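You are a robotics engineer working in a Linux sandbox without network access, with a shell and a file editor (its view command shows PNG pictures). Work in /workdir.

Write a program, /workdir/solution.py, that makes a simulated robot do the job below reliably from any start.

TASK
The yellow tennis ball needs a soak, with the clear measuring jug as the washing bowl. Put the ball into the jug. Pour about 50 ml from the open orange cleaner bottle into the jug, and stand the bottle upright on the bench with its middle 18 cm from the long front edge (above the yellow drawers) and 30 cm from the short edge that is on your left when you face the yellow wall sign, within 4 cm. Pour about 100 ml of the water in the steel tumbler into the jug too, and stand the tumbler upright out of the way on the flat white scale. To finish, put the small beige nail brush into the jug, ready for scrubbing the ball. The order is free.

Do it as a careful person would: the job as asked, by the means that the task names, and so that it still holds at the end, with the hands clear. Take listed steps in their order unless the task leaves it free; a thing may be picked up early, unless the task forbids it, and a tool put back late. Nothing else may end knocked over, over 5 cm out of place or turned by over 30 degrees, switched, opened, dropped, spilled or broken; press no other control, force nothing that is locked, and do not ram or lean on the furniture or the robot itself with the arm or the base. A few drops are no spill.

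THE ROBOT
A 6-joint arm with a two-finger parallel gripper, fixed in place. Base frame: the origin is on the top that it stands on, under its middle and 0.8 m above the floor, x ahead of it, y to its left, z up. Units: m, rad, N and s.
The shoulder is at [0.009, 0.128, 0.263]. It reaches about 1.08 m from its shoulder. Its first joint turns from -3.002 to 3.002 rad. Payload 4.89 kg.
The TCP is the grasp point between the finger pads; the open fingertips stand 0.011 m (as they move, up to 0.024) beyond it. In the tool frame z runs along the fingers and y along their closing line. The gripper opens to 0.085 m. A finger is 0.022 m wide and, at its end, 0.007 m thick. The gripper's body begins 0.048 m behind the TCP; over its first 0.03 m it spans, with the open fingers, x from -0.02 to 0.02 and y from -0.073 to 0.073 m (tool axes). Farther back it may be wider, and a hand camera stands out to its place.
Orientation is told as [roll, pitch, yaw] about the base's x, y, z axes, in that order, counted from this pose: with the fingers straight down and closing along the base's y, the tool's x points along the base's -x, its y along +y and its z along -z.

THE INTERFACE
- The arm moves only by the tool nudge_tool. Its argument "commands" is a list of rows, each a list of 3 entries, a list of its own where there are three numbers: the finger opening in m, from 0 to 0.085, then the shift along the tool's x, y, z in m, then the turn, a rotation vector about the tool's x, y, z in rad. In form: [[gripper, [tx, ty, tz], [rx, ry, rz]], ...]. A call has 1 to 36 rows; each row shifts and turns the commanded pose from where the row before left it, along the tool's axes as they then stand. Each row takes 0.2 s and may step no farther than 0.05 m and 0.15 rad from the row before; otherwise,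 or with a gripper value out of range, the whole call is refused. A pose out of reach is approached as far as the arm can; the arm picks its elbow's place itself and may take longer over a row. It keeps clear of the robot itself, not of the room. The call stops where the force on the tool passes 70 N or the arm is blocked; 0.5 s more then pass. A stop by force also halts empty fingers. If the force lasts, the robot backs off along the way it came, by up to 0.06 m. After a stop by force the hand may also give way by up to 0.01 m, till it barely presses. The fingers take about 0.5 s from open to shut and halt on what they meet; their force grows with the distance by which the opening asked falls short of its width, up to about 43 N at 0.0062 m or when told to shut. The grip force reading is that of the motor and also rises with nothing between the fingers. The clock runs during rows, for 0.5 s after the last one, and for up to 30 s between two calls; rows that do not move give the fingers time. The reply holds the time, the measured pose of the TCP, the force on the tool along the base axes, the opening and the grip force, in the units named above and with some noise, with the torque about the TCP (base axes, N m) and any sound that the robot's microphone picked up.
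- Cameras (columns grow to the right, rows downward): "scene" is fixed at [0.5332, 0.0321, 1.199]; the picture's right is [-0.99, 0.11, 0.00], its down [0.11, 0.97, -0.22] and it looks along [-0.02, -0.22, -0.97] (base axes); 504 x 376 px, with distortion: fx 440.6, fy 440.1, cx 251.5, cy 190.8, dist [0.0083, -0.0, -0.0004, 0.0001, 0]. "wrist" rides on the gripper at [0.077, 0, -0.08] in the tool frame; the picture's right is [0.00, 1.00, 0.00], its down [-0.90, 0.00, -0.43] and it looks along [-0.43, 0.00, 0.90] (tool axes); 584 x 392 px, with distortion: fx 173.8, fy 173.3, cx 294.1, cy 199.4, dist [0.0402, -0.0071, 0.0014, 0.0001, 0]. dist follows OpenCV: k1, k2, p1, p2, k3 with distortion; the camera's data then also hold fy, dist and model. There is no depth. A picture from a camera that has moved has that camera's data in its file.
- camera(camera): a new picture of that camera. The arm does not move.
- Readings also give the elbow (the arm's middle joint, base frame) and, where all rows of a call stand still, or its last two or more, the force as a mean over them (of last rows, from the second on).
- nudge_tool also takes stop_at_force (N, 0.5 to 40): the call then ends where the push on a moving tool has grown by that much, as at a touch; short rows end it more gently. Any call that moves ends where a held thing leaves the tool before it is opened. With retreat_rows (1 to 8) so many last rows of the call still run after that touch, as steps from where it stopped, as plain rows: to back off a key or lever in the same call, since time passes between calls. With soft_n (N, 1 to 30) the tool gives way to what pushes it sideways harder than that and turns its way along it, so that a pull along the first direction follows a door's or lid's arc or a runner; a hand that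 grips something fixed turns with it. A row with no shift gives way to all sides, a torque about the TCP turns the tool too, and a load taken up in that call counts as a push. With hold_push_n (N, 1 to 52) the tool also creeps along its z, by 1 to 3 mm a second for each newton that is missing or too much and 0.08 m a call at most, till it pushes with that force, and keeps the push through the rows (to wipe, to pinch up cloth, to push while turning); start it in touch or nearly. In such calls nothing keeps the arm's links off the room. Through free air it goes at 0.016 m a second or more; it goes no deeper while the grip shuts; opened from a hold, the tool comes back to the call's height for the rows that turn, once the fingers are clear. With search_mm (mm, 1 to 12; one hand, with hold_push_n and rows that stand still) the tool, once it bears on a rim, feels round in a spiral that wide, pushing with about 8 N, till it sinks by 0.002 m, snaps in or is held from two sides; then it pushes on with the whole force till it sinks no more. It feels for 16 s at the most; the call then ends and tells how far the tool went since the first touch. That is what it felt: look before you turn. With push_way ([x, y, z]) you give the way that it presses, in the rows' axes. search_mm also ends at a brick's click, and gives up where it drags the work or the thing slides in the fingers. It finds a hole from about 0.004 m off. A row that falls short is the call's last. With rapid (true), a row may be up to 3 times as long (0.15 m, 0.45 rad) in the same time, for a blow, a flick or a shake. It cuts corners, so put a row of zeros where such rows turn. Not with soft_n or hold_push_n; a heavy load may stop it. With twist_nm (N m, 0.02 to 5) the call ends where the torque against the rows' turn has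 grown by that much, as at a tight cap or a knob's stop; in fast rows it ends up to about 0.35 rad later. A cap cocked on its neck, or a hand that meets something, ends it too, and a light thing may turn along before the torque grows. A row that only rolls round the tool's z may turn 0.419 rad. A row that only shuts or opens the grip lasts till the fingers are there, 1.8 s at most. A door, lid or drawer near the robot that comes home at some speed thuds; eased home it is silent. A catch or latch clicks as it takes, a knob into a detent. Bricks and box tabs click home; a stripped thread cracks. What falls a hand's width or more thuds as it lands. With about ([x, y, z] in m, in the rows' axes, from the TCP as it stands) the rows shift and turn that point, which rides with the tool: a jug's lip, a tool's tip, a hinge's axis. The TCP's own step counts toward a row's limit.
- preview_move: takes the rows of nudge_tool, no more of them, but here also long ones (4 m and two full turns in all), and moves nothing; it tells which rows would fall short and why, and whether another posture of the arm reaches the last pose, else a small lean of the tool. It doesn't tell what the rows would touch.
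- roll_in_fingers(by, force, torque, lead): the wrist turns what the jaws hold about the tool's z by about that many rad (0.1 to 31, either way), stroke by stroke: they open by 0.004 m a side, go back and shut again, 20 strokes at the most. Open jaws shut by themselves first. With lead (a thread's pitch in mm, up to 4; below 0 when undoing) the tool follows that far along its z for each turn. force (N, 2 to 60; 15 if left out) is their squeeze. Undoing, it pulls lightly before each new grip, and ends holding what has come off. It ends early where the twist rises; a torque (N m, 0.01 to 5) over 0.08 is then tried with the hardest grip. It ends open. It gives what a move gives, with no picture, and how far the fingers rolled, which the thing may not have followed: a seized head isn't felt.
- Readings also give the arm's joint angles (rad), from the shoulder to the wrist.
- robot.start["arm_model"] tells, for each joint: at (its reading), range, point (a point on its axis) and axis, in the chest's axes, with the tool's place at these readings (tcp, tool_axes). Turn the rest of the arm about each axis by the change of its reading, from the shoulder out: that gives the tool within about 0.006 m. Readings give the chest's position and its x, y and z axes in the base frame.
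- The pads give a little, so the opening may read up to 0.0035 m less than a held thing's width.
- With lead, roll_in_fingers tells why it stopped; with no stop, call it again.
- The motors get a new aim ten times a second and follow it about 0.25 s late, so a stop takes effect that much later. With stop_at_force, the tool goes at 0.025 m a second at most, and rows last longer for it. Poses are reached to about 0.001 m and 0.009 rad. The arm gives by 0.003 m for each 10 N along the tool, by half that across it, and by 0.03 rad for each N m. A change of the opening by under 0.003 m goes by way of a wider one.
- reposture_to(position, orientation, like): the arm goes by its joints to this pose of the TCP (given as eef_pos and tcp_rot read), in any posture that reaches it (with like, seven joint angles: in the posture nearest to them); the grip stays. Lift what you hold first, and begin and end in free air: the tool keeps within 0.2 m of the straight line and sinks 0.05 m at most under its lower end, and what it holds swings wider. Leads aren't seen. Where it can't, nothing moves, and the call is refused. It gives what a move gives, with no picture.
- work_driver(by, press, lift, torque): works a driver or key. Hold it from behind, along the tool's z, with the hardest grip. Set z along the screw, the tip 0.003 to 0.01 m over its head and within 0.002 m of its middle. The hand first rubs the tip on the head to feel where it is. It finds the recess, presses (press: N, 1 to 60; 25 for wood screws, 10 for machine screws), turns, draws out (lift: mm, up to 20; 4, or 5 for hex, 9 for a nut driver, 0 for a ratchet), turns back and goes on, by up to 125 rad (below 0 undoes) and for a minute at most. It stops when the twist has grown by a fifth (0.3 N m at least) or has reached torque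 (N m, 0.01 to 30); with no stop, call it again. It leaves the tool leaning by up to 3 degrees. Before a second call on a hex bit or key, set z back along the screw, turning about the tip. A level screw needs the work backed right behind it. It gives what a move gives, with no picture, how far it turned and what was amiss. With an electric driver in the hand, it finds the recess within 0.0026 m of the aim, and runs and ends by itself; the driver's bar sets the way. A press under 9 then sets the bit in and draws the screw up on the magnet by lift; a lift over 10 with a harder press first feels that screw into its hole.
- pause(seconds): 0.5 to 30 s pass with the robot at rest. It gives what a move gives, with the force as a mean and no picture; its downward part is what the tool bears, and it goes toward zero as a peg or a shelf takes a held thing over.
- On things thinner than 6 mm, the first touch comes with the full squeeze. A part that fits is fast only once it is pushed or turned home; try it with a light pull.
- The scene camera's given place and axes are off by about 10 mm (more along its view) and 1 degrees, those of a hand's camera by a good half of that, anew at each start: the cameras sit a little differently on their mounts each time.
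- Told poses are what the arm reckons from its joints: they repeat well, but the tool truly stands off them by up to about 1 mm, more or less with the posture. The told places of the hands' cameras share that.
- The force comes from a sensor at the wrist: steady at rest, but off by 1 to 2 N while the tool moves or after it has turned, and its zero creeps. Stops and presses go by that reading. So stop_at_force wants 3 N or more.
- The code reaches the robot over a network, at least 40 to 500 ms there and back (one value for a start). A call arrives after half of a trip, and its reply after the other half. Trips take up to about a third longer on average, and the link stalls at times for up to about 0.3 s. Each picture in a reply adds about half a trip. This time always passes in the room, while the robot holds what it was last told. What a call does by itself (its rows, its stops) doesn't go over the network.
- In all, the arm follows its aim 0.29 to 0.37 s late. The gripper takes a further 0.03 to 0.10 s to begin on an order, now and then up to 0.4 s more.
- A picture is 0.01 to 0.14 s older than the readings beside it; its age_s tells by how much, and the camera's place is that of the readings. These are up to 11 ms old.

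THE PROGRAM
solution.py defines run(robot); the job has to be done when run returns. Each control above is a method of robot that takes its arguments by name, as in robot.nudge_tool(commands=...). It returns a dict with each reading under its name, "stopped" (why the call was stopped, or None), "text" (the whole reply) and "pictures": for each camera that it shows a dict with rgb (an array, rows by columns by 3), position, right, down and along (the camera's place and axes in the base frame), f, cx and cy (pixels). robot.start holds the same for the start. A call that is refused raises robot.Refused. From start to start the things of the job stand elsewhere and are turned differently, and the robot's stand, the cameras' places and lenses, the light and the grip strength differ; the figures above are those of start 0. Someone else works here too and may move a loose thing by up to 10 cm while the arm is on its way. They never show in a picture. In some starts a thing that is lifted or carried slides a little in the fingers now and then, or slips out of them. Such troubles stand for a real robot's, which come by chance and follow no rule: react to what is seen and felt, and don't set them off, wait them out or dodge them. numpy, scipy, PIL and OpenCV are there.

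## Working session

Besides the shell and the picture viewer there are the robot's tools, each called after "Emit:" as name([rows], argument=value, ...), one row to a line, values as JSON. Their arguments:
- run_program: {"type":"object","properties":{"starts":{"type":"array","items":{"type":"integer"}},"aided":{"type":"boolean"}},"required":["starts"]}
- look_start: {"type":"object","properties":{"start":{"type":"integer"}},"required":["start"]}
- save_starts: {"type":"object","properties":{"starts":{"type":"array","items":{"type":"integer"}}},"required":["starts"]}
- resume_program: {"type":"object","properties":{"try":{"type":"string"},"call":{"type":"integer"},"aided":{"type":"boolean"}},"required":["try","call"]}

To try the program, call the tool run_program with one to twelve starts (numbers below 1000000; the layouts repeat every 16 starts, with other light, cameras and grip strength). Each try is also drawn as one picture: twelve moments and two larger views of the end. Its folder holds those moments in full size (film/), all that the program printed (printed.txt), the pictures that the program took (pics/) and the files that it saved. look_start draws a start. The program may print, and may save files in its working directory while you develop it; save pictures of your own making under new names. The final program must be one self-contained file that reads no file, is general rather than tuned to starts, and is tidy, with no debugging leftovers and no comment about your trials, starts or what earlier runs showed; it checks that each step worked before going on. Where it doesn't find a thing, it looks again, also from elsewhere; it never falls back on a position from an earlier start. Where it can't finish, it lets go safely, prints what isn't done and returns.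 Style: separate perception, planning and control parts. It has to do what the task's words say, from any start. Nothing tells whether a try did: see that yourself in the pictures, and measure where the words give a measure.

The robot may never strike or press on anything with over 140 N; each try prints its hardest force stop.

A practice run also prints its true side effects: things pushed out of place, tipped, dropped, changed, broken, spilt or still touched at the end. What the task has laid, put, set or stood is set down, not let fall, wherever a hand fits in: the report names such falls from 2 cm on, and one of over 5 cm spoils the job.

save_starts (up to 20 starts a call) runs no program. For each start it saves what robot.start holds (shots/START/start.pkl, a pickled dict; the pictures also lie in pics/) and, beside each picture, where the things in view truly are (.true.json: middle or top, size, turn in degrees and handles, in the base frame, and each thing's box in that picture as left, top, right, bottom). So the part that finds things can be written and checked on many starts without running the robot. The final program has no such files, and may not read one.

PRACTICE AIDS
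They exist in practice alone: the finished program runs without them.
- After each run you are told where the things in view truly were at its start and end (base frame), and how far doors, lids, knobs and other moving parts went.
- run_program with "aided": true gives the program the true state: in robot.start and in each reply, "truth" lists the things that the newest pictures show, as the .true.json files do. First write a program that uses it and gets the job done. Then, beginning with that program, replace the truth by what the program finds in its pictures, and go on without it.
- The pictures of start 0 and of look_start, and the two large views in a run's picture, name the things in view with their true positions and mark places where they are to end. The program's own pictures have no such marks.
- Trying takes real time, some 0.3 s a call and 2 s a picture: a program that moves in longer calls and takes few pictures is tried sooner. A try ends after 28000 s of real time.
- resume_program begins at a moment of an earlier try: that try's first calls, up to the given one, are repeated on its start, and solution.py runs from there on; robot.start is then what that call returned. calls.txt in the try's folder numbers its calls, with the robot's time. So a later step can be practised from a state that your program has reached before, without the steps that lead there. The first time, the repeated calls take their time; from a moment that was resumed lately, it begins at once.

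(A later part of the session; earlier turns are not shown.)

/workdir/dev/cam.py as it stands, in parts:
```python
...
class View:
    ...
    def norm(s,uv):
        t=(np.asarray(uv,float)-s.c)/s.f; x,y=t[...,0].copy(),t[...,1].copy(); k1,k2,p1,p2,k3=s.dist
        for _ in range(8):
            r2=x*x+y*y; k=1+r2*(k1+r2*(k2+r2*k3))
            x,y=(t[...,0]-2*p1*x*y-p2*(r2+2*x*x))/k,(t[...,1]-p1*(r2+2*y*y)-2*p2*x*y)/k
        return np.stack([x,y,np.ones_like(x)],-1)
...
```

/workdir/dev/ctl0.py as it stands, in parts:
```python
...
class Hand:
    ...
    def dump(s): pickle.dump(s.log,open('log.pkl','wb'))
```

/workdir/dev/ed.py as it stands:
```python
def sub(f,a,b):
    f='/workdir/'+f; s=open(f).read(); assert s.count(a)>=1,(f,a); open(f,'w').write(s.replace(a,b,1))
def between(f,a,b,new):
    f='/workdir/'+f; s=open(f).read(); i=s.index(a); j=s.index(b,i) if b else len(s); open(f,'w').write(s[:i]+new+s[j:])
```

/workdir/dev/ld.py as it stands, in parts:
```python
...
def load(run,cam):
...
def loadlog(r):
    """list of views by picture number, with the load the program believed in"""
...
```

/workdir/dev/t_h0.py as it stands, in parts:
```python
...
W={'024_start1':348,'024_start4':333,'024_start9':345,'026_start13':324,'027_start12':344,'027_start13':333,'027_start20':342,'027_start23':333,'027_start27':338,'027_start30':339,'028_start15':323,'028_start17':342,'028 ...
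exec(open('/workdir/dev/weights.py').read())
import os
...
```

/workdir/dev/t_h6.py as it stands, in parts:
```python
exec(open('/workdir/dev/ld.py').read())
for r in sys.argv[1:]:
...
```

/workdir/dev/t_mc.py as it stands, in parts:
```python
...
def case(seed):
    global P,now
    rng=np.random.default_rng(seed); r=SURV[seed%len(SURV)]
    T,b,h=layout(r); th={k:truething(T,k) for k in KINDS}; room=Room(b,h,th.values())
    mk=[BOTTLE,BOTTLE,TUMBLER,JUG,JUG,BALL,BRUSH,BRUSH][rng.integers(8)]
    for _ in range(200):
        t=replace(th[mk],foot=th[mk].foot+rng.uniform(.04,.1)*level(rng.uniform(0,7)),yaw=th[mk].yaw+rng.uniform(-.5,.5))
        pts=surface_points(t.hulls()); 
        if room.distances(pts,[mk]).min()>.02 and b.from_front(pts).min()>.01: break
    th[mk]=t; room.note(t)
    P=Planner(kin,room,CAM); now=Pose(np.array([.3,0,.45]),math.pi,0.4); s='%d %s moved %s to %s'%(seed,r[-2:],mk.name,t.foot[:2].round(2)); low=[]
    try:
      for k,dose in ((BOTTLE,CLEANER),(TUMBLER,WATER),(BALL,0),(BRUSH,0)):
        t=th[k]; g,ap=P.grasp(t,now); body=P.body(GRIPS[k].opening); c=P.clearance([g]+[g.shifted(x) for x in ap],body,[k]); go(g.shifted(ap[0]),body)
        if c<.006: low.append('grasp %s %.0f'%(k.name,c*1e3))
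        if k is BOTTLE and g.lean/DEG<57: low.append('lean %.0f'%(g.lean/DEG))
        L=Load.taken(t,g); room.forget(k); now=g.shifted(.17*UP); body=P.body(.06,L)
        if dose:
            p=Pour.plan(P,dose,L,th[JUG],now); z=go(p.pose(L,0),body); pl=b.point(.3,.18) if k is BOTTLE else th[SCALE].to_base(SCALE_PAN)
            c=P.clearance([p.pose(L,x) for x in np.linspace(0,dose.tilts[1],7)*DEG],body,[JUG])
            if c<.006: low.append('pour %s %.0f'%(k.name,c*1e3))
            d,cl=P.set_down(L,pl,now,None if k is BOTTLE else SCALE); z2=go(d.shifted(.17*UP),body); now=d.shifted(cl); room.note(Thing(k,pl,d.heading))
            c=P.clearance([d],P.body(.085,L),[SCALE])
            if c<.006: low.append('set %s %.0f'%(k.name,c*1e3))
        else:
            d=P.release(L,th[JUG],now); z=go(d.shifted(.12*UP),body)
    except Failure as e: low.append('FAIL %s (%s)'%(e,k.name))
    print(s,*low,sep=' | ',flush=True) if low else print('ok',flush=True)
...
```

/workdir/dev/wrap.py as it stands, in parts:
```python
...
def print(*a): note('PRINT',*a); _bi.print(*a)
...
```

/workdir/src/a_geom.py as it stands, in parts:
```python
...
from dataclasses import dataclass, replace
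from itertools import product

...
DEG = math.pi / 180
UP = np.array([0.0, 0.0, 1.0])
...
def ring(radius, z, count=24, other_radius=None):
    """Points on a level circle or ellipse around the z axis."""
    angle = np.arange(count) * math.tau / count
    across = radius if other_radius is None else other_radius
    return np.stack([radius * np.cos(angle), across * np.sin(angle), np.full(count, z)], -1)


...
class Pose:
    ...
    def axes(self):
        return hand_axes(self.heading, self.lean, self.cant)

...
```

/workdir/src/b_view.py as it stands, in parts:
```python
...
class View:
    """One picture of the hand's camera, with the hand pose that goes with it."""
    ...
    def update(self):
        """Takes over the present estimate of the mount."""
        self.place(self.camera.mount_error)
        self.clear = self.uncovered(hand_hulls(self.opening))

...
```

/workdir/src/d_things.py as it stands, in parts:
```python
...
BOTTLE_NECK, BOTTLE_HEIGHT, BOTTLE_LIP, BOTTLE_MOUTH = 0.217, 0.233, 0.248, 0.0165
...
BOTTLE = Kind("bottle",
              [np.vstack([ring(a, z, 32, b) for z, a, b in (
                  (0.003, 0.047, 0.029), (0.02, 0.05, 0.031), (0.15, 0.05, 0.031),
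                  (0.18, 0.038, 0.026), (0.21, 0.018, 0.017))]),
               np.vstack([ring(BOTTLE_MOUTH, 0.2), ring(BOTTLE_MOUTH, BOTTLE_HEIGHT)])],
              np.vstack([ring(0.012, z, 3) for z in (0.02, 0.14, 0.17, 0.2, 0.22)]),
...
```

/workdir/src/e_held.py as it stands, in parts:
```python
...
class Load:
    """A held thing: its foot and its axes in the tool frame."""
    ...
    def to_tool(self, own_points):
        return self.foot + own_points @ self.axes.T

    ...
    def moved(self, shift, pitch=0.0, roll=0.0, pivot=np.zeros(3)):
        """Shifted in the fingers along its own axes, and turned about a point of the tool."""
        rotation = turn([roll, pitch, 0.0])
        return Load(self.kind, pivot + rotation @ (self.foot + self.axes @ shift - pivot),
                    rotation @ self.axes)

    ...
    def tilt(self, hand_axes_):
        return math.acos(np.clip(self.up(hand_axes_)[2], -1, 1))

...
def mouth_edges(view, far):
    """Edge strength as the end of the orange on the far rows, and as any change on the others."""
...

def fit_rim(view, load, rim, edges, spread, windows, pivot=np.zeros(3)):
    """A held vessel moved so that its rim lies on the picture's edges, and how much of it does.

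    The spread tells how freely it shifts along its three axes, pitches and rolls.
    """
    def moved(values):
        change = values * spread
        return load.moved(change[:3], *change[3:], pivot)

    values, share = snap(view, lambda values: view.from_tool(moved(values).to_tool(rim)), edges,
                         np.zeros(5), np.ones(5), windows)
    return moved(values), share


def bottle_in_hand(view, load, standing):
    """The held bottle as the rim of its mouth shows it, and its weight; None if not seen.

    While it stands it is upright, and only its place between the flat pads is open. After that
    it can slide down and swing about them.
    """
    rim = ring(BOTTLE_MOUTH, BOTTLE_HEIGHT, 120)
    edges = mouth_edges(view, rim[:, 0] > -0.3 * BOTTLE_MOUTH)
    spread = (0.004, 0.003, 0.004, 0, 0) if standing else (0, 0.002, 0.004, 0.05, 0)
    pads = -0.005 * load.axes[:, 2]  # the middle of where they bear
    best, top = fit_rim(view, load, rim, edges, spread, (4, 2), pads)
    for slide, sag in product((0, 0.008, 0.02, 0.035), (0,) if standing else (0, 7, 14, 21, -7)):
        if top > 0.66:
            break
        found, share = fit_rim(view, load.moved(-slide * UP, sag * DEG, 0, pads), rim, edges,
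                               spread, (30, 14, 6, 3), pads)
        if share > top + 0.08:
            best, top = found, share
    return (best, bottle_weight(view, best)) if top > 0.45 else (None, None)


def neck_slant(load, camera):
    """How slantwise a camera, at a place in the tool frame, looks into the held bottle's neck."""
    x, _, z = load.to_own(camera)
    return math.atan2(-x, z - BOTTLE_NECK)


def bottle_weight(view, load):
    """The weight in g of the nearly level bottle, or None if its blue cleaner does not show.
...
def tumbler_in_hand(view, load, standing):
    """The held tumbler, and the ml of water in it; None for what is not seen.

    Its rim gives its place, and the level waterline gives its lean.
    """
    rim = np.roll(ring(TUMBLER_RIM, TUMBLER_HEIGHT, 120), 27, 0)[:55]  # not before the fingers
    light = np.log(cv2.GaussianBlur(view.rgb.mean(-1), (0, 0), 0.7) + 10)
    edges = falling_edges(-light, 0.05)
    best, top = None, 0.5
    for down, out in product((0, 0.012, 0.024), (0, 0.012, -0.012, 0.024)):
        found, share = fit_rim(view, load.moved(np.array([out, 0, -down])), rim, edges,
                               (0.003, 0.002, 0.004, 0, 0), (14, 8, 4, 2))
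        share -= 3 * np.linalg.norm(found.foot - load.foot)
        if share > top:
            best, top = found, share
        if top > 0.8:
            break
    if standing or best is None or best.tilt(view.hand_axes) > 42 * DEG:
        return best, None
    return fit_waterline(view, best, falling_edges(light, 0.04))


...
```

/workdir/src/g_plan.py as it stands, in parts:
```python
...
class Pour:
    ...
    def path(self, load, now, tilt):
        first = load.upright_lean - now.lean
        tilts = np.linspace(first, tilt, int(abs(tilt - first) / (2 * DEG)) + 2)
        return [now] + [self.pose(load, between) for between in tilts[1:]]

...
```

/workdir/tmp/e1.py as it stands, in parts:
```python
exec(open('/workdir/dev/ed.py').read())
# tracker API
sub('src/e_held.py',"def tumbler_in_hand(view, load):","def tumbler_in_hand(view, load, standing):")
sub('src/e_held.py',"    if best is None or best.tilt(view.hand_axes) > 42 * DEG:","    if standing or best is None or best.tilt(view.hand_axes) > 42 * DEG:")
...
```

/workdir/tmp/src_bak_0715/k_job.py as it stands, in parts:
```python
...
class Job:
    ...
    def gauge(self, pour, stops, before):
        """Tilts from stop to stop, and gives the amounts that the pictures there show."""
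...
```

```bash
cd /workdir && cat > dev/t_i0.py <<'E'
# dataset: all pictures with the bottle in hand, with its true tilt and centre
exec(open('/workdir/dev/ld.py').read())
import os
for r in sorted(os.listdir('/workdir/runs')):
    if r[:3] not in ('027','028','030','031','032','033','034') or os.path.exists(f'/workdir/tmp/i_{r}.pkl'): continue
    try: V,b=loadlog(r)
    except Exception as e: print(r,e); continue
    D=[]; grip=0; held=False
    for k,v in enumerate(V):
        if not(v.load and v.load.kind is BOTTLE): held=False; continue
        grip+=not held; held=True; t=v.truth.get('cleaner bottle')
        if not t: continue
        nx=V[k+1].load if k+1<len(V) and V[k+1].load and V[k+1].load.kind is BOTTLE else None
        D.append([r,k,grip,t['tilt'],np.array(t['centre']),(v.load.foot,v.load.axes),nx and (nx.foot,nx.axes),dict(v.__dict__,camera=None,clear=None,load=None,truth=None,rgb=v.rgb.astype(np.uint8))])
    pickle.dump(D,open(f'/workdir/tmp/i_{r}.pkl','wb')); print(r,len(D),grip,flush=True)
E
cat > dev/id.py <<'E'
exec(open('/workdir/dev/ld.py').read())
from types import SimpleNamespace as NS
def grips(pat='*'):
    for f in sorted(glob.glob(f'/workdir/tmp/i_{pat}.pkl')):
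        G={}
        for r,k,grip,tt,c,l0,l1,d in pickle.load(open(f,'rb')):
            v=View.__new__(View); v.__dict__=d; v.rgb=v.rgb.astype(np.float32)
            G.setdefault(grip,[]).append(NS(r=r.replace('_start','/'),k=k,grip=grip,tt=tt,c=c,L0=Load(BOTTLE,*l0),L=l1 and Load(BOTTLE,*l1),v=v))
        yield from G.values()
E
OMP_NUM_THREADS=1 python3 dev/t_i0.py | tr '\n' ';'; cat > dev/t_i1.py <<'E'
exec(open('/workdir/dev/id.py').read())
# true movements in the fingers: steps of the true centre (tool frame) and of the true lean
for G in grips():
    G=[d for d in G if d.L]
    if len(G)<3: continue
    seg=[[G[0]]]
    for a,d in zip(G,G[1:]):
        if abs(d.L.upright_lean-a.L.upright_lean)>.4*DEG or np.linalg.norm(d.L.grasp_point-a.L.grasp_point)>.0012: seg.append([])
        seg[-1].append(d)
    if len(seg)<2: continue
    s=''
    for S in seg:
        c=np.mean([(d.c-d.v.hand_position)@d.v.hand_axes for d in S],0); e=[d.tt-d.L.tilt(d.v.hand_axes)/DEG for d in S if d.tt>30]
        if S is seg[0]: c0=c; L0=S[0].L
        s+=' | n%d t%.0f dlean %.1f dz %.1f ctool(%.1f %.1f) err %s'%(len(S),S[0].tt,(S[0].L.upright_lean-L0.upright_lean)/DEG,(S[0].L.grasp_point-L0.grasp_point)[2]*1e3,*((c-c0)[[0,2]]*1e3),'%.1f'%np.mean(e) if e else '-')
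    print(G[0].r,G[0].grip,'lean %.0f'%(L0.upright_lean/DEG),s[s.index('|',3):])
E
python3 dev/t_i1.py
```

```text
027_start12 26 2;027_start13 22 1;027_start20 26 2;027_start23 46 2;027_start27 36 2;027_start30 36 2;028_start15 36 2;028_start17 36 2;028_start18 32 1;028_start20 46 2;028_start21 36 2;028_start24 32 1;028_start26 36 2;028_start9 36 2;030_start33 56 5;030_start35 64 5;030_start38 65 5;030_start42 58 5;031_start34 23 1;031_start36 37 2;031_start40 47 2;031_start43 37 2;031_start44 37 2;031_start45 47 2;031_start47 63 4;031_start51 27 2;032_start13 55 2;032_start15 77 2;032_start18 63 2;032_start34 78 2;032_start40 77 2;032_start44 63 2;032_start45 65 2;032_start47 91 2;027/13 1 lean 58 | n15 t57 dlean -5.5 dz 0.7 ctool(-1.3 2.2) err 0.6 | n1 t0 dlean -6.9 dz 2.3 ctool(-0.4 1.4) err - | n1 t1 dlean -7.5 dz 4.5 ctool(-3.3 3.1) err -
028/15 1 lean 58 | n26 t46 dlean -4.1 dz 0.8 ctool(-2.1 0.6) err 0.1 | n2 t0 dlean -4.6 dz 6.2 ctool(-4.0 4.4) err -
028/15 2 lean 58 | n2 t9 dlean -10.2 dz 5.1 ctool(-3.7 2.9) err -
028/21 1 lean 58 | n27 t62 dlean -0.9 dz 0.2 ctool(-1.5 1.1) err 0.2
028/24 1 lean 58 | n28 t49 dlean -1.0 dz 0.2 ctool(-2.0 0.4) err 0.3
028/9 1 lean 58 | n1 t49 dlean -1.0 dz 0.2 ctool(-0.7 -0.5) err 0.6 | n27 t60 dlean -3.3 dz 0.4 ctool(-1.3 0.8) err 0.1
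030/33 1 lean 52 | n1 t0 dlean -0.6 dz 16.6 ctool(-13.4 9.4) err - | n2 t1 dlean -0.1 dz 21.3 ctool(-17.1 13.2) err -
030/33 2 lean 52 | n2 t0 dlean -1.4 dz 9.7 ctool(-8.0 5.0) err - | n3 t32 dlean -22.4 dz 12.4 ctool(-2.7 9.6) err 2.8
030/33 3 lean 52 | n1 t0 dlean -0.1 dz 3.2 ctool(-2.4 2.0) err - | n3 t32 dlean -18.8 dz 6.6 ctool(1.6 5.6) err 0.4
030/33 4 lean 52 | n29 t35 dlean -15.7 dz 3.2 ctool(0.9 2.0) err 0.2
030/35 1 lean 52 | n1 t1 dlean 1.0 dz 6.0 ctool(-5.1 4.3) err - | n7 t42 dlean -6.1 dz 8.1 ctool(-5.1 6.0) err -0.4 | n2 t0 dlean -7.2 dz 12.2 ctool(-6.3 9.0) err -
030/35 2 lean 52 | n1 t36 dlean -15.0 dz 2.6 ctool(1.2 2.1) err 0.9 | n2 t1 dlean -15.7 dz 8.4 ctool(-1.5 6.9) err -
030/35 3 lean 52 | n2 t0 dlean 0.2 dz 7.6 ctool(-6.1 4.8) err - | n3 t29 dlean -21.5 dz 11.3 ctool(-1.0 10.1) err -
030/35 4 lean 52 | n29 t40 dlean -10.7 dz 2.0 ctool(-0.5 1.9) err 0.9
030/35 5 lean 52 | n2 t0 dlean 0.1 dz 6.7 ctool(-5.3 4.0) err -
030/38 1 lean 52 | n1 t47 dlean -3.3 dz 0.7 ctool(-0.3 -0.8) err 0.6 | n3 t44 dlean -15.9 dz 3.1 ctool(2.4 3.1) err 0.5
030/38 2 lean 52 | n3 t36 dlean -14.8 dz 2.6 ctool(2.0 2.2) err 0.5
030/38 3 lean 52 | n1 t40 dlean -10.1 dz 1.8 ctool(1.1 1.9) err 0.1 | n8 t55 dlean -10.6 dz 1.9 ctool(0.6 2.2) err -0.2
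030/38 4 lean 52 | n29 t37 dlean -14.2 dz 2.5 ctool(-0.2 1.9) err 0.6
030/42 1 lean 52 | n3 t35 dlean -14.7 dz 2.7 ctool(2.7 3.4) err -0.1
030/42 2 lean 52 | n3 t38 dlean -12.3 dz 2.3 ctool(1.2 2.0) err 0.5
030/42 3 lean 52 | n3 t38 dlean -12.6 dz 2.2 ctool(1.6 1.9) err 0.8
030/42 4 lean 52 | n1 t49 dlean -1.0 dz 0.3 ctool(-1.2 -0.1) err -0.0 | n28 t44 dlean -13.3 dz 2.7 ctool(-0.1 2.8) err 0.4
031/34 1 lean 58 | n19 t0 dlean -1.1 dz 2.5 ctool(-3.4 -0.2) err 0.6 | n2 t0 dlean -2.1 dz 5.0 ctool(-5.9 0.8) err -
031/36 1 lean 58 | n1 t1 dlean -0.5 dz 0.2 ctool(-0.2 0.3) err - | n29 t50 dlean -0.9 dz 0.2 ctool(-1.4 0.6) err 0.1
031/44 1 lean 58 | n1 t49 dlean -1.3 dz 0.3 ctool(0.0 -0.3) err -0.1 | n28 t56 dlean -1.8 dz 0.3 ctool(-1.2 0.3) err -0.0
031/45 1 lean 58 | n41 t1 dlean 0.7 dz 0.3 ctool(-2.7 0.2) err -0.4
031/47 1 lean 58 | n8 t0 dlean -2.0 dz 6.9 ctool(-7.6 1.2) err 1.9 | n2 t0 dlean -4.0 dz 10.6 ctool(-9.0 4.1) err -
031/47 2 lean 58 | n9 t0 dlean -0.6 dz 6.7 ctool(-7.3 2.0) err 0.6 | n2 t1 dlean -3.2 dz 14.0 ctool(-12.6 6.0) err -
031/47 4 lean 58 | n2 t11 dlean -13.0 dz 22.3 ctool(-16.2 14.7) err -
032/13 1 lean 58 | n47 t46 dlean -4.0 dz 0.4 ctool(-2.2 1.9) err 0.3
032/15 1 lean 58 | n68 t0 dlean -0.9 dz 3.1 ctool(-4.8 0.5) err 0.3 | n2 t6 dlean -9.2 dz 4.1 ctool(-2.4 2.2) err -
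032/34 1 lean 61 | n28 t0 dlean -1.4 dz 4.4 ctool(-5.1 0.4) err 1.3 | n44 t92 dlean -6.0 dz 5.0 ctool(-4.3 2.4) err 1.1
032/40 1 lean 58 | n69 t49 dlean -0.4 dz 0.0 ctool(-2.0 1.3) err -0.1
032/44 2 lean 58 | n2 t1 dlean -1.1 dz 0.4 ctool(-0.0 0.8) err -
032/45 1 lean 58 | n57 t48 dlean -2.3 dz 0.3 ctool(-2.1 1.9) err 0.1
032/47 1 lean 61 | n2 t4 dlean -5.7 dz 5.5 ctool(-0.7 4.1) err -
032/47 2 lean 61 | n2 t1 dlean -1.6 dz 3.5 ctool(-3.1 0.8) err -
```

```bash
cd /workdir && cat > dev/t_i2.py <<'E'
exec(open('/workdir/dev/id.py').read())
rim = ring(BOTTLE_MOUTH, BOTTLE_HEIGHT, 120)
for G in grips(sys.argv[1]):
    G=[d for d in G if d.L]
    if len(G)<8: continue
    out=[]
    for d in G[:3]+G[3:14:2]:
        edges = mouth_edges(d.v, rim[:, 0] > -0.3 * BOTTLE_MOUTH)
        f,s=fit_rim(d.v,d.L,rim,edges,(0.004,0.002,0.004,0.1,0),(4,2,2),d.L.to_tool(BOTTLE_HEIGHT*UP))
        out.append('%+.1f(%.2f)'%((f.upright_lean-d.L.upright_lean)/DEG,s))
    e=[d.tt-d.L.tilt(d.v.hand_axes)/DEG for d in G if d.tt>30]
    print(G[0].r,G[0].grip,'err %+.1f dz %.1f'%(np.mean(e),(G[5].L.grasp_point-G[0].L.grasp_point)[2]*1e3),*out,flush=True)
E
export OMP_NUM_THREADS=1; python3 dev/t_i2.py '02*' > tmp/p1.txt & python3 dev/t_i2.py '03[12]*' > tmp/p2.txt; wait; cat tmp/p1.txt tmp/p2.txt
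```

```text
027/12 1 err +0.2 dz 0.1 +0.3(0.89) +0.2(0.91) +0.2(0.95) +0.2(0.95) +0.3(0.95) +0.3(0.95) +0.3(0.95) +0.1(0.91) +0.1(0.91)
027/13 1 err +0.5 dz 0.8 +0.6(0.96) +0.6(0.95) +0.6(0.93) +0.5(0.96) +0.7(0.96) +0.7(0.96) +0.7(0.96) +0.9(0.92) +0.9(0.93)
027/20 1 err +0.4 dz 0.2 +0.4(0.95) +0.4(0.95) +0.6(0.94) +0.4(0.96) +0.6(0.96) +0.6(0.96) +0.6(0.96) +0.8(0.93) +0.8(0.91)
027/23 1 err -0.0 dz 0.1 -0.1(0.96) -0.4(0.96) -0.5(0.96) -0.3(0.96) -0.1(0.96) -0.1(0.96) -0.0(0.96) +0.4(0.92) +0.3(0.91)
027/27 1 err +0.0 dz 0.0 -0.1(0.95) -0.2(0.95) -0.1(0.95) -0.3(0.94) -0.1(0.95) -0.2(0.95) -0.3(0.95) -0.3(0.91) -0.3(0.91)
027/30 1 err +0.0 dz 0.2 +0.0(0.96) +0.2(0.94) +0.2(0.94) +0.0(0.96) +0.1(0.96) +0.0(0.96) +0.0(0.96) +0.2(0.94) +0.2(0.94)
028/15 1 err +0.1 dz 0.9 +0.2(0.94) -0.0(0.90) +0.1(0.95) +0.1(0.96) +0.2(0.96) +0.2(0.96) +0.2(0.96) +0.4(0.94) +0.5(0.94)
028/17 1 err -0.0 dz 0.2 -0.1(0.96) +0.0(0.94) -0.0(0.93) -0.2(0.96) -0.0(0.96) -0.2(0.96) -0.2(0.96) -0.1(0.93) -0.0(0.94)
028/18 1 err +0.0 dz 0.0 -0.0(0.94) +0.4(0.96) +0.4(0.96) -0.1(0.96) +0.1(0.96) +0.0(0.96) +0.1(0.96) +0.4(0.95) +0.4(0.94)
028/20 1 err -0.1 dz 0.3 +0.0(0.95) +0.0(0.94) +0.1(0.96) +0.0(0.96) +0.1(0.96) +0.1(0.96) +0.1(0.96) +0.2(0.94) +0.2(0.93)
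028/21 1 err +0.3 dz 0.2 +0.4(0.95) +0.0(0.96) +0.1(0.96) +0.0(0.96) +0.1(0.96) +0.1(0.96) +0.2(0.96) +0.4(0.94) +0.4(0.94)
028/24 1 err +0.3 dz 0.2 +0.3(0.96) +0.3(0.96) +0.3(0.96) -0.0(0.95) +0.1(0.96) +0.0(0.96) -0.0(0.96) +0.3(0.94) +0.3(0.93)
028/26 1 err -0.0 dz 0.2 +0.2(0.94) -0.0(0.94) -0.1(0.96) +0.1(0.96) +0.3(0.96) +0.3(0.96) +0.4(0.96) +0.7(0.93) +0.6(0.94)
028/9 1 err +0.1 dz 0.4 +0.1(0.96) +0.3(0.96) +0.3(0.93) +0.1(0.96) +0.2(0.96) +0.3(0.96) +0.2(0.96) +0.6(0.92) +0.5(0.92)
031/34 1 err +0.6 dz 2.5 +0.2(0.96) +1.0(0.96) +0.9(0.96) +0.8(0.96) +0.9(0.96) +0.9(0.96) +0.9(0.96) +1.3(0.92) +1.1(0.94)
031/36 1 err +0.1 dz 0.3 +0.1(0.95) +0.1(0.95) -0.0(0.96) -0.1(0.96) -0.0(0.96) +0.1(0.96) +0.1(0.96) +0.6(0.92) +0.5(0.94)
031/40 1 err -0.0 dz 0.1 +0.3(0.96) +0.3(0.94) +0.3(0.96) +0.2(0.96) +0.2(0.96) +0.2(0.96) +0.2(0.96) +0.2(0.94) +0.3(0.92)
031/43 1 err -0.2 dz 0.1 +0.1(0.96) +0.1(0.96) +0.0(0.96) -0.2(0.96) -0.2(0.96) -0.2(0.96) -0.3(0.96) -0.0(0.94) -0.0(0.94)
031/44 1 err -0.0 dz 0.3 +0.0(0.96) +0.1(0.92) +0.1(0.94) -0.3(0.96) +0.2(0.96) +0.1(0.96) +0.1(0.96) +0.5(0.92) +0.5(0.93)
031/45 1 err -0.4 dz 0.5 +0.3(0.95) -0.6(0.92) -0.6(0.94) -0.7(0.96) -0.5(0.96) -0.4(0.96) -0.3(0.96) -0.1(0.94) -0.0(0.92)
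031/47 1 err +1.9 dz 6.9 +0.1(0.96) +0.3(0.94) +1.5(0.96) +1.5(0.96) +1.6(0.96) +1.5(0.95) +1.6(0.96) +2.2(0.95)
031/47 2 err +0.6 dz 6.8 -0.1(0.95) +0.1(0.94) +0.1(0.95) +0.3(0.96) +0.6(0.96) +0.5(0.96) +0.5(0.96) +1.9(0.96)
031/47 3 err +0.3 dz 0.0 +0.4(0.95) +0.1(0.96) +0.1(0.96) +0.2(0.96) +0.3(0.96) +0.3(0.96) +0.3(0.96) +0.4(0.93) +0.5(0.94)
031/51 1 err +0.5 dz 0.1 +0.3(0.95) +0.3(0.93) +0.3(0.96) +0.2(0.96) +0.4(0.96) +0.4(0.96) +0.4(0.96) +0.7(0.93) +0.8(0.92)
032/13 1 err +0.3 dz 0.5 +0.3(0.96) +0.4(0.94) +0.3(0.92) +0.2(0.96) +0.3(0.96) +0.4(0.96) +0.3(0.96) +0.4(0.96) +0.4(0.96)
032/15 1 err +0.3 dz 3.2 -0.1(0.95) -0.3(0.92) +0.4(0.94) +0.3(0.96) +0.3(0.96) +0.3(0.96) +0.3(0.96) +0.3(0.96) +0.3(0.96)
032/18 1 err +0.1 dz 0.2 +0.2(0.96) +0.6(0.91) +0.3(0.96) +0.2(0.96) +0.2(0.96) +0.2(0.96) +0.2(0.96) +0.2(0.96) +0.3(0.96)
032/34 1 err +1.2 dz 4.5 +0.5(0.96) +1.6(0.92) +1.4(0.96) +1.3(0.96) +1.4(0.96) +1.4(0.96) +1.4(0.96) +1.4(0.96) +1.4(0.96)
032/40 1 err -0.1 dz 0.1 +0.3(0.96) +0.2(0.96) +0.2(0.92) +0.2(0.96) +0.2(0.96) +0.2(0.96) +0.1(0.96) +0.1(0.96) +0.1(0.96)
032/44 1 err +0.1 dz 0.0 +0.0(0.96) +0.0(0.96) +0.0(0.96) -0.2(0.96) -0.1(0.96) -0.1(0.96) -0.1(0.96) -0.1(0.96) -0.1(0.96)
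032/45 1 err +0.1 dz 0.4 +0.2(0.94) +0.2(0.91) +0.2(0.95) -0.1(0.96) +0.2(0.96) +0.5(0.96) +0.5(0.96) +0.4(0.96) +0.4(0.96)
032/47 1 err +0.1 dz 1.4 -0.1(0.96) +0.3(0.91) +0.4(0.94) +0.1(0.96) +0.3(0.96) +0.3(0.96) +0.3(0.96) +0.3(0.96) +0.3(0.96)
```

```bash
cd /workdir && cat > tmp/e.py <<'E'
exec(open('/workdir/dev/ed.py').read())
sub('src/e_held.py','''    While it stands it is upright, and only its place between the flat pads is open. After that
    it can slide down and swing about them.
''','''    While it stands it is upright, and only its place between the flat pads is open. After that
    it can also swing about them, which the shape of the rim tells from a slide.
''')
sub('src/e_held.py','''    spread = (0.004, 0.003, 0.004, 0, 0) if standing else (0, 0.002, 0.004, 0.05, 0)
''','''    spread = (0.004, 0.003, 0.004, 0 if standing else 0.05, 0)
''')
E
python3 tmp/e.py; cat > dev/t_i3.py <<'E'
exec(open('/workdir/dev/id.py').read())
OUT=[]
for G in grips(sys.argv[1]):
    L=G[0].L0; e=[]; ep=[]; lost=0
    for n,d in enumerate(G):
        f,w=bottle_in_hand(d.v,L,n==0)
        if f is None: lost+=1; continue
        L=f; t=L.tilt(d.v.hand_axes)/DEG
        if d.tt>30: (ep if d.tt>91 else e).append(d.tt-t)
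        OUT.append((d.r,d.grip,d.k,L.foot,L.axes))
    if len(G)>8: print(G[0].r,G[0].grip,'lost',lost,'err %+.2f sd %.2f max %.1f'%(np.mean(e),np.std(e),np.abs(e).max()),'pouring %+.2f max %.1f'%(np.mean(ep),np.abs(ep).max()) if ep else '',flush=True)
pickle.dump(OUT,open('/workdir/tmp/loads_%s.pkl'%sys.argv[2],'wb'))
E
export OMP_NUM_THREADS=1; python3 dev/t_i3.py '0[23][780]*' a > tmp/p1.txt & python3 dev/t_i3.py '03[12]*' b > tmp/p2.txt; wait; cat tmp/p1.txt tmp/p2.txt
```

```text
027/12 1 lost 0 err -0.18 sd 0.20 max 0.5 pouring +0.34 max 0.4
027/13 1 lost 0 err -0.06 sd 0.26 max 0.5 pouring -0.40 max 0.5
027/20 1 lost 0 err -0.26 sd 0.20 max 0.5 pouring -0.37 max 0.4
027/23 1 lost 0 err +0.03 sd 0.28 max 0.7 pouring -0.41 max 0.7
027/27 1 lost 0 err +0.30 sd 0.18 max 0.6 pouring +0.22 max 0.4
027/30 1 lost 0 err +0.07 sd 0.28 max 0.5 pouring -0.27 max 0.5
028/15 1 lost 0 err -0.02 sd 0.26 max 0.4 pouring -0.26 max 0.6
028/17 1 lost 0 err +0.10 sd 0.17 max 0.4 pouring -0.17 max 0.3
028/18 1 lost 0 err -0.02 sd 0.22 max 0.4 pouring -0.33 max 0.6
028/20 1 lost 0 err -0.08 sd 0.21 max 0.5 pouring -0.41 max 0.5
028/21 1 lost 0 err +0.02 sd 0.25 max 0.7 pouring -0.10 max 0.7
028/24 1 lost 0 err +0.21 sd 0.25 max 0.7 pouring -0.09 max 0.6
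028/26 1 lost 0 err -0.27 sd 0.24 max 0.7 pouring -0.86 max 1.0
028/9 1 lost 0 err -2.00 sd 2.28 max 5.0 pouring -2.20 max 5.4
030/33 4 lost 0 err -0.23 sd 0.17 max 0.6 pouring -0.39 max 0.7
030/35 1 lost 0 err +0.13 sd 0.34 max 0.7 
030/35 4 lost 0 err +0.07 sd 0.33 max 0.6 pouring -0.83 max 1.5
030/38 3 lost 0 err -0.41 sd 0.61 max 1.3 
030/38 4 lost 0 err -1.47 sd 0.67 max 2.3 pouring -0.47 max 1.3
030/42 4 lost 0 err -1.00 sd 0.54 max 2.4 pouring -1.81 max 2.1
031/34 1 lost 0 err -0.16 sd 0.28 max 0.6 pouring -0.74 max 0.9
031/36 1 lost 0 err +0.01 sd 0.21 max 0.5 pouring -0.32 max 0.7
031/40 1 lost 0 err -0.19 sd 0.18 max 0.5 pouring -0.46 max 0.7
031/43 1 lost 0 err +0.20 sd 0.23 max 0.6 pouring -0.36 max 0.5
031/44 1 lost 0 err -0.82 sd 1.01 max 2.8 pouring -0.47 max 0.7
031/45 1 lost 0 err +0.04 sd 0.34 max 0.6 pouring -0.38 max 0.7
031/47 1 lost 0 err +0.32 sd 0.33 max 0.6 
031/47 2 lost 0 err +0.08 sd 0.39 max 0.6 
031/47 3 lost 0 err +0.01 sd 0.32 max 0.4 pouring -0.13 max 0.2
031/51 1 lost 0 err +0.14 sd 0.30 max 0.5 pouring -0.40 max 0.5
032/13 1 lost 0 err -0.18 sd 0.31 max 0.7 pouring -0.11 max 0.5
032/15 1 lost 0 err -0.08 sd 0.38 max 0.6 pouring -0.33 max 0.7
032/18 1 lost 0 err -0.26 sd 0.26 max 0.9 pouring -0.21 max 0.2
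032/34 1 lost 0 err -0.18 sd 0.22 max 0.5 pouring -0.56 max 0.9
032/40 1 lost 0 err -0.19 sd 0.23 max 0.8 pouring -0.48 max 1.0
032/44 1 lost 0 err +0.19 sd 0.21 max 0.8 pouring +0.09 max 0.4
032/45 1 lost 0 err -1.22 sd 1.69 max 5.5 pouring -0.03 max 0.3
032/47 1 lost 0 err -0.12 sd 0.23 max 0.5 pouring -0.19 max 0.7
```

```bash
cd /workdir && cat > tmp/e.py <<'E'
exec(open('/workdir/dev/ed.py').read())
between('src/e_held.py','def bottle_in_hand','def neck_slant','''def bottle_in_hand(view, load, standing):
    """The held bottle as the rim of its mouth shows it, and its weight; None if not seen.

    While it stands it is upright, and only its place between the flat pads is open. After that
    it can also swing about them. The rim's shape tells such a swing from a sideways slide.
    """
    rim, mouth = ring(BOTTLE_MOUTH, BOTTLE_HEIGHT, 120), BOTTLE_HEIGHT * UP
    fit = partial(fit_rim, view, rim, mouth_edges(view, rim[:, 0] > -0.3 * BOTTLE_MOUTH))
    spread = (0.004, 0.003, 0.004, 0, 0) if standing else (0, 0.002, 0.004, 0.05, 0)
    pads = -0.005 * load.axes[:, 2]  # the middle of where they bear
    best, top = fit(load, spread, (4, 2), pads)
    for slide, sag in product((0, 0.008, 0.02, 0.035), (0,) if standing else (0, 7, 14, 21, -7)):
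        if top > 0.66:
            break
        found, share = fit(load.moved(-slide * UP, sag * DEG, 0, pads), spread, (30, 14, 6, 3), pads)
        if share > top + 0.08:
            best, top = found, share
    if not standing:
        place = best.to_tool(mouth)
        slid = replace(load, foot=load.foot + place - load.to_tool(mouth))
        best, top = max((fit(guess, (0.004, 0.002, 0.004, 0.05, 0), (3, 2), place)
                         for guess in (best, slid)), key=lambda result: result[1])
    return (best, bottle_weight(view, best)) if top > 0.45 else (None, None)


''')
sub('src/e_held.py','def fit_rim(view, load, rim, edges, spread,','def fit_rim(view, rim, edges, load, spread,')
sub('src/e_held.py','fit_rim(view, load.moved(np.array([out, 0, -down])), rim, edges,','fit_rim(view, rim, edges, load.moved(np.array([out, 0, -down])),')
sub('src/a_geom.py','from itertools','from functools import partial\nfrom itertools')
E
python3 tmp/e.py; head -26 src/a_geom.py; awk 'length>100' src/*.py
export OMP_NUM_THREADS=1; python3 dev/t_i3.py '0[23][780]*' a > tmp/p1.txt & python3 dev/t_i3.py '03[12]*' b > tmp/p2.txt; wait; cat tmp/p1.txt tmp/p2.txt
```

```text
"""Soak a tennis ball: dose cleaner and water into a jug, then put the ball and a brush in.

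The file has five parts: geometry, perception (pictures to places), planning (places to hand
poses), control (hand poses to robot calls) and the job itself. Units are m, rad and ml.
"""
import math
from collections import Counter
from contextlib import suppress
from dataclasses import dataclass, replace
from functools import partial
from itertools import product

import cv2
import numpy as np
from scipy import ndimage, optimize, spatial
from scipy.spatial.transform import Rotation

# ======================================================================================
# Geometry
# ======================================================================================

DEG = math.pi / 180
UP = np.array([0.0, 0.0, 1.0])
FULL_OPENING = 0.085
CAMERA_IN_TOOL = np.array([0.077, 0.0, -0.08])
CAMERA_PITCH = 25 * DEG  # at this lean of the hand its camera looks straight down
        found, share = fit(load.moved(-slide * UP, sag * DEG, 0, pads), spread, (30, 14, 6, 3), pads)
027/12 1 lost 0 err -0.17 sd 0.20 max 0.5 pouring +0.35 max 0.4
027/13 1 lost 0 err -0.05 sd 0.26 max 0.5 pouring -0.45 max 0.5
027/20 1 lost 0 err -0.26 sd 0.21 max 0.5 pouring -0.37 max 0.4
027/23 1 lost 0 err +0.02 sd 0.29 max 0.7 pouring -0.41 max 0.7
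027/27 1 lost 0 err +0.30 sd 0.18 max 0.6 pouring +0.22 max 0.4
027/30 1 lost 0 err +0.07 sd 0.28 max 0.5 pouring -0.27 max 0.5
028/15 1 lost 0 err -0.02 sd 0.26 max 0.4 pouring -0.27 max 0.6
028/17 1 lost 0 err +0.10 sd 0.17 max 0.4 pouring -0.17 max 0.3
028/18 1 lost 0 err -0.02 sd 0.22 max 0.4 pouring -0.33 max 0.6
028/20 1 lost 0 err -0.08 sd 0.21 max 0.5 pouring -0.41 max 0.5
028/21 1 lost 0 err +0.02 sd 0.24 max 0.7 pouring -0.11 max 0.7
028/24 1 lost 0 err +0.23 sd 0.27 max 0.7 pouring -0.10 max 0.6
028/26 1 lost 0 err -0.27 sd 0.24 max 0.7 pouring -0.86 max 1.0
028/9 1 lost 0 err +0.04 sd 0.29 max 0.5 pouring -0.62 max 0.8
030/33 4 lost 0 err -0.21 sd 0.19 max 0.6 pouring -0.39 max 0.8
030/35 1 lost 0 err +0.13 sd 0.34 max 0.7 
030/35 4 lost 0 err +0.07 sd 0.34 max 0.6 pouring -0.87 max 1.5
030/38 3 lost 0 err -0.08 sd 0.27 max 0.5 
030/38 4 lost 0 err -1.53 sd 0.68 max 2.5 pouring -0.48 max 1.3
030/42 4 lost 0 err -0.74 sd 0.47 max 1.7 pouring -1.80 max 2.1
031/34 1 lost 0 err -0.17 sd 0.28 max 0.6 pouring -0.75 max 0.9
031/36 1 lost 0 err +0.01 sd 0.21 max 0.5 pouring -0.32 max 0.7
031/40 1 lost 0 err -0.19 sd 0.18 max 0.5 pouring -0.46 max 0.7
031/43 1 lost 0 err +0.19 sd 0.23 max 0.6 pouring -0.36 max 0.5
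031/44 1 lost 0 err -0.15 sd 0.24 max 0.5 pouring -0.48 max 0.7
031/45 1 lost 0 err +0.04 sd 0.34 max 0.6 pouring -0.38 max 0.7
031/47 1 lost 0 err +0.32 sd 0.34 max 0.6 
031/47 2 lost 0 err +0.08 sd 0.38 max 0.6 
031/47 3 lost 0 err +0.00 sd 0.32 max 0.4 pouring -0.13 max 0.2
031/51 1 lost 0 err +0.14 sd 0.30 max 0.5 pouring -0.41 max 0.5
032/13 1 lost 0 err -0.18 sd 0.31 max 0.7 pouring -0.11 max 0.6
032/15 1 lost 0 err -0.08 sd 0.38 max 0.6 pouring -0.34 max 0.7
032/18 1 lost 0 err -0.26 sd 0.26 max 0.9 pouring -0.21 max 0.2
032/34 1 lost 0 err -0.18 sd 0.22 max 0.5 pouring -0.56 max 0.9
032/40 1 lost 0 err -0.19 sd 0.23 max 0.8 pouring -0.48 max 1.0
032/44 1 lost 0 err +0.19 sd 0.21 max 0.8 pouring +0.09 max 0.4
032/45 1 lost 0 err -0.37 sd 0.35 max 0.9 pouring -0.03 max 0.3
032/47 1 lost 0 err -0.12 sd 0.23 max 0.6 pouring -0.19 max 0.7
```

```bash
cd /workdir && cat > tmp/e.py <<'E'
exec(open('/workdir/dev/ed.py').read())
sub('src/e_held.py','''        found, share = fit(load.moved(-slide * UP, sag * DEG, 0, pads), spread, (30, 14, 6, 3), pads)
''','''        guess = load.moved(-slide * UP, sag * DEG, 0, pads)
        found, share = fit(guess, spread, (30, 14, 6, 3), pads)
''')
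E
python3 tmp/e.py; cat > dev/weights.py <<'E'
W.update({'032_start47':305,'032_start34':264,'032_start40':299,'032_start45':334,'032_start44':337,'032_start15':299,'032_start13':331,'032_start18':337})
E
cat > dev/t_i4.py <<'E'
exec(open('/workdir/dev/id.py').read())
exec([l for l in open('/workdir/dev/t_h0.py') if l.startswith('W=')][0]); exec(open('/workdir/dev/weights.py').read())
LD={(r,k):Load(BOTTLE,f,a) for n in glob.glob('/workdir/tmp/loads_*.pkl') for r,g,k,f,a in pickle.load(open(n,'rb'))}
R=[]; poured={}
for G in grips():
    if G[0].r[:3]=='030': continue
    n=0; was=False; D=[]
    for d in G:
        L=LD.get((d.r,d.k))
        if not L: continue
        t=L.tilt(d.v.hand_axes)/DEG
        if t>90: n+=not was; was=True; continue
        was=False; w=bottle_weight(d.v,L)
        if w is None: continue
        p=t-84; tip=28+(320-19.3*p-w)/(17.4-.3*p)
        D.append([d.r,d.grip,d.k,n,t,tip,neck_slant(L,d.v.in_tool)/DEG,w])
    for x in D:
        true=386 if x[3]==0 else W.get(x[0].replace('/','_start'),0) if x[3]==n else 0
        if x[0][:3]=='032' and x[3] and x[4]>85.5: true=0
        if x[0] in('032/40',) and x[3]: true=0
        if true: R.append(x+[true])
pickle.dump(R,open('/workdir/tmp/gauge.pkl','wb'))
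E
OMP_NUM_THREADS=1 python3 dev/t_i4.py; cat > dev/t_i5.py <<'E'
import pickle,numpy as np
R=pickle.load(open('/workdir/tmp/gauge.pkl','rb'))
r=np.array([x[0] for x in R]); g,k,n,t,tip,sl,w,true=np.array([x[1:] for x in R],float).T
def rep(e,show):
    B=[];A=[]
    for x in sorted(set(r)):
        b=e[(r==x)&(n==0)]; a=e[(r==x)&(n>0)]
        if show: print(x,'sl %.0f'%sl[r==x][0],b.round().astype(int),a.round().astype(int))
        if len(a) and len(b): B.append(np.median(b)); A.append(np.median(a))
    B=np.array(B);A=np.array(A); print('before %.1f %.1f after %.1f %.1f diff %.1f %.1f | single %.1f'%(B.mean(),B.std(),A.mean(),A.std(),(B-A).mean(),(B-A).std(),e.std()))
rep(w-true,1)
p=t-84; q=tip-25; s=sl-38
for name,X in (('lin',[p,q]),('pq',[p,q,p*q]),('pq s',[p,q,p*q,s]),('pq s qs',[p,q,p*q,s,q*s]),('all',[p,q,p*q,q*q,s,q*s])):
    # regress the tip (the noisy one) on the rest would be better; check both
    X=np.column_stack([np.ones_like(p)]+X); c=np.linalg.lstsq(X,true,rcond=None)[0]; print(name,c.round(2)); rep(X@c-true,0)
u=true-350
for X in ([p,u],[p,u,s],[p,u,s,p*p,p*u],[p,u,s,p*s,u*s]):
    X=np.column_stack([np.ones_like(p)]+X); c=np.linalg.lstsq(X,tip,rcond=None)[0]; print('tip',c.round(4),'g/mm %.1f g/deg %.1f'%(1/c[2],c[1]/c[2])); rep((tip-X@c)/c[2],0)
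E
python3 dev/t_i5.py
```

```text
027/12 sl 44 [-5  0  0  1] [-3 -3 -6]
027/13 sl 30 [ -3  -9  -7 -11] [ 3  2 12]
027/20 sl 43 [-3 -3  1  3] [-1 -2 -2]
027/23 sl 35 [6 4 2 0] [ 1 11 -1]
027/27 sl 42 [1 2 5 5] [ 3  3 -3]
027/30 sl 42 [-2  0  2  1] [-5 -3 -5]
028/15 sl 30 [-10  -8 -15 -12] [-6  2  4]
028/17 sl 43 [1 3 4 4] [ 3 -2 -2]
028/18 sl 34 [-4 -3 -3 -3] [ 1 -8 -3]
028/20 sl 43 [-1 -1  0 -1] [-3  0 -4]
028/21 sl 40 [5 1 4 3] [5 0 5]
028/24 sl 39 [-4  1  2  5] [ 2  0 -1]
028/26 sl 38 [ 1  0 -1 -1] [ 5 12  6]
028/9 sl 34 [ 0  0 -1 -1] [ 1 -3 11]
031/34 sl 34 [-6 -7 -4 -4] []
031/36 sl 35 [-3 -7 -3 -5] [1 2 7]
031/40 sl 48 [-8 -5] []
031/43 sl 41 [-2  2  3  3] [ 1 -9  0]
031/44 sl 33 [ 0 -6 -7 -6] [-3  3  4]
031/45 sl 36 [11  5 -2  5] [4 5 4]
031/47 sl 31 [ 1 -5 -3 -5] [ 1  6 12]
031/51 sl 37 [-4 -5 -2 -2] [-2 -1 -1]
032/13 sl 33 [ -6  -3  -4  -6  -7  -6 -15 -17] [0 0 2]
032/15 sl 36 [ -3  -7  -6  -2  -5  -1 -13] [0 3 6]
032/18 sl 41 [ -3  -5  -1   0  -4   0   3 -14] [ 0  2 -1]
032/34 sl 39 [ 1 -3  0 -2 -1 -6 -8] [98 99]
032/40 sl 46 [-13 -13 -10  -8  -5  -8 -11  -7] []
032/44 sl 40 [ 2  4  3  5  6  7 10 12] [3 0 5]
032/45 sl 31 [  7   6   2  -1  -2  -4 -14  -2] [ 9 10]
032/47 sl 35 [ -4   0  -2   0   0  -4 -11  15] [-3  3 -1]
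before -1.1 3.9 after 4.8 18.7 diff -6.0 19.3 | single 10.8
lin [370.39 -20.09 -17.54]
before -0.8 3.6 after 4.0 18.5 diff -4.7 18.6 | single 10.7
pq [ 3.711e+02 -2.001e+01 -1.756e+01  1.300e-01]
before -0.6 3.7 after 3.9 18.7 diff -4.6 18.9 | single 10.6
pq s [ 3.714e+02 -1.961e+01 -1.732e+01  1.400e-01  3.600e-01]
before -0.8 4.8 after 3.9 18.0 diff -4.7 18.3 | single 10.5
pq s qs [ 3.7162e+02 -1.9380e+01 -1.7110e+01  1.7000e-01  4.2000e-01  1.3000e-01]
before -0.8 4.3 after 3.9 18.2 diff -4.7 18.1 | single 10.3
all [ 3.7234e+02 -1.7990e+01 -1.5990e+01 -6.6000e-01 -5.6000e-01  4.3000e-01
  1.1000e-01]
before -1.0 3.8 after 4.1 18.5 diff -5.2 18.2 | single 10.3
tip [26.0119 -1.2068 -0.0468] g/mm -21.4 g/deg 25.8
before 2.1 4.6 after -1.9 19.6 diff 4.0 20.0 | single 11.8
tip [ 2.60215e+01 -1.20460e+00 -4.70000e-02  6.70000e-03] g/mm -21.3 g/deg 25.6
before 2.0 5.0 after -1.9 19.3 diff 3.8 19.7 | single 11.7
tip [ 2.6051e+01 -1.2627e+00 -4.5800e-02  5.2000e-03 -3.3500e-02  3.6000e-03] g/mm -21.8 g/deg 27.6
before 2.8 5.5 after -1.2 18.4 diff 3.9 18.9 | single 11.7
tip [ 2.62016e+01 -1.17080e+00 -5.45000e-02  4.96000e-02  5.40000e-03
 -2.40000e-03] g/mm -18.3 g/deg 21.5
before 1.3 2.9 after -0.6 12.7 diff 1.9 12.5 | single 8.6
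```

```bash
cd /workdir && python3 - <<'E'
s=open('dev/t_i5.py').read().replace("r=np.array","print([(round(x[4],1),round(x[5],1),round(x[6],1)) for x in R if x[0]=='032/34' and x[3]])\nR=[x for x in R if x[6]>29.3 and x[5]>20.3]\nr=np.array",1).replace("rep(w-true,1)","rep(w-true,0)")
s=s.replace("for X in ([p,u],","for X in ([p,u],[p,u,q*s],[p,u,s,q*s],")
open('dev/t_i5.py','w').write(s)
E
python3 dev/t_i5.py
```

```text
[(85.1, np.float64(24.3), 28.7), (84.4, np.float64(25.1), 28.7)]
before -1.1 4.0 after 1.2 3.3 diff -2.3 5.2 | single 5.1
lin [371.38 -19.71 -17.47]
before 0.2 3.7 after 1.3 3.0 diff -1.1 4.4 | single 5.2
pq [ 3.7274e+02 -1.9760e+01 -1.7520e+01  2.7000e-01]
before 0.4 3.9 after 1.2 3.4 diff -0.8 5.2 | single 5.0
pq s [ 3.7277e+02 -1.9720e+01 -1.7500e+01  2.7000e-01  4.0000e-02]
before 0.3 4.0 after 1.2 3.3 diff -0.8 5.2 | single 5.0
pq s qs [ 3.730e+02 -1.947e+01 -1.728e+01  3.000e-01  6.000e-02  1.400e-01]
before 0.4 3.5 after 1.2 3.2 diff -0.8 3.5 | single 4.6
all [ 3.7395e+02 -1.7200e+01 -1.5510e+01 -9.8000e-01 -8.5000e-01  8.0000e-02
  1.0000e-01]
before 0.0 2.7 after 1.5 3.9 diff -1.5 3.6 | single 4.4
tip [26.1817 -1.145  -0.0545] g/mm -18.3 g/deg 21.0
before 1.0 3.8 after -0.1 3.2 diff 1.0 4.3 | single 5.3
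tip [ 2.62028e+01 -1.14360e+00 -5.54000e-02  6.50000e-03] g/mm -18.1 g/deg 20.7
before 0.9 3.6 after 0.0 2.9 diff 0.8 3.0 | single 5.0
tip [ 2.62026e+01 -1.14360e+00 -5.54000e-02 -2.00000e-04  6.50000e-03] g/mm -18.1 g/deg 20.7
before 0.9 3.6 after 0.0 2.9 diff 0.8 3.0 | single 5.0
tip [ 2.6180e+01 -1.1453e+00 -5.4500e-02 -1.3000e-03] g/mm -18.3 g/deg 21.0
before 1.0 3.8 after -0.1 3.2 diff 1.1 4.3 | single 5.3
tip [ 2.62461e+01 -1.10610e+00 -5.52000e-02 -5.00000e-04 -5.40000e-03
 -1.80000e-03] g/mm -18.1 g/deg 20.1
before 0.9 3.9 after -0.1 3.3 diff 1.0 5.1 | single 5.0
tip [ 2.61939e+01 -1.14740e+00 -5.51000e-02  5.20000e-03 -1.01000e-02
 -2.00000e-04] g/mm -18.2 g/deg 20.8
before 0.9 3.6 after -0.0 2.9 diff 0.9 3.2 | single 5.0
```

```bash
cd /workdir && sed -n 7,22p runs/032_start44/notes.txt | cut -c1-250; grep -n "" runs/032_start44/calls.txt | sed -n 30,38p | cut -c1-300; grep -B3 -A8 "Trying again" runs/032_start40/notes.txt | cut -c1-150
```

```text
 44.3 c23 #11 grasp bottle [268.6  61.    0. ] [  0.1   2.  148. ]
 57.1 c25 #12 watch bottle [0.2 0.5] 3.92 0.419
 57.1 c25 #12 watch bottle [1.8 1.5] 9.15 0.419
 59.9 c27 #13 watch bottle [0.1 1. ] 3.54 0.403
 59.9 c27 #13 watch bottle [0.2 0.6] 4.06 0.405
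 62.6 c29 #14 watch bottle [0.3 0.5] 2.04 0.321
 62.6 c29 #14 watch bottle [0.4 0.5] 3.18 0.321
 65.9 c31 #15 watch bottle [-0.2 -0.3] -1.32 0.324
 65.9 c31 #15 watch bottle [-0.2 -0.3] 0.232 0.325
 67.7 c32 #15 out of reach, approached as far as the arm can: row 3 (row 3: the arm would meet the robot's body; short by 0.008 m and 0.0 rad)
 75.0 c35 #15 PRINT Trying again, since the arm fell short.
 77.7 c36 #15 grasp bottle [91.3 61.   0. ] [  0.  -2. 148.]
 87.3 c39 #16 watch bottle [ 2.3 -2.8] -1.08 0.377
 87.3 c39 #16 watch bottle [ 0.2 -3. ] 0.798 0.375
 90.0 c41 #17 watch bottle [ 1.8 -2. ] -1.49 0.393
 90.0 c41 #17 watch bottle [-0.3 -1.6] 0.0177 0.397
30:30 65.9 s nudge_tool
31:31 66.1 s camera
32:32 67.7 s nudge_tool
33:33 69.5 s nudge_tool
34:34 71.0 s nudge_tool
35:35 75.0 s nudge_tool
36:36 77.7 s pause
37:37 82.5 s nudge_tool
38:38 87.3 s nudge_tool
653.0 c350 #147 watch jug [ 0.  -0.6] 0 0.406
656.8 c352 #148 watch jug [-1.   9.3] 0 0.18
656.8 c352 #148 watch jug [-2.6 -4.1] 0 0.211
656.8 c352 #148 PRINT Trying again, since the jug does not show where it was.
682.9 c365 #154 found jug [720.5 -52.9] 85 0.344 5
686.7 c367 #155 watch jug [-0.4  2.1] 0 0.876
686.7 c367 #155 watch jug [ 1.3 -0.3] 0 0.81
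690.4 c369 #156 watch jug [-0.5  0.7] 0 0.608
690.4 c369 #156 watch jug [-2.2 -4.2] 0 0.609
704.5 c377 #158 watch jug [-0.6 -1.3] 0 0.408
704.5 c377 #158 watch jug [-0.5 -0.2] 0 0.406
704.5 c377 #158 area brush_likeness 33.9
```

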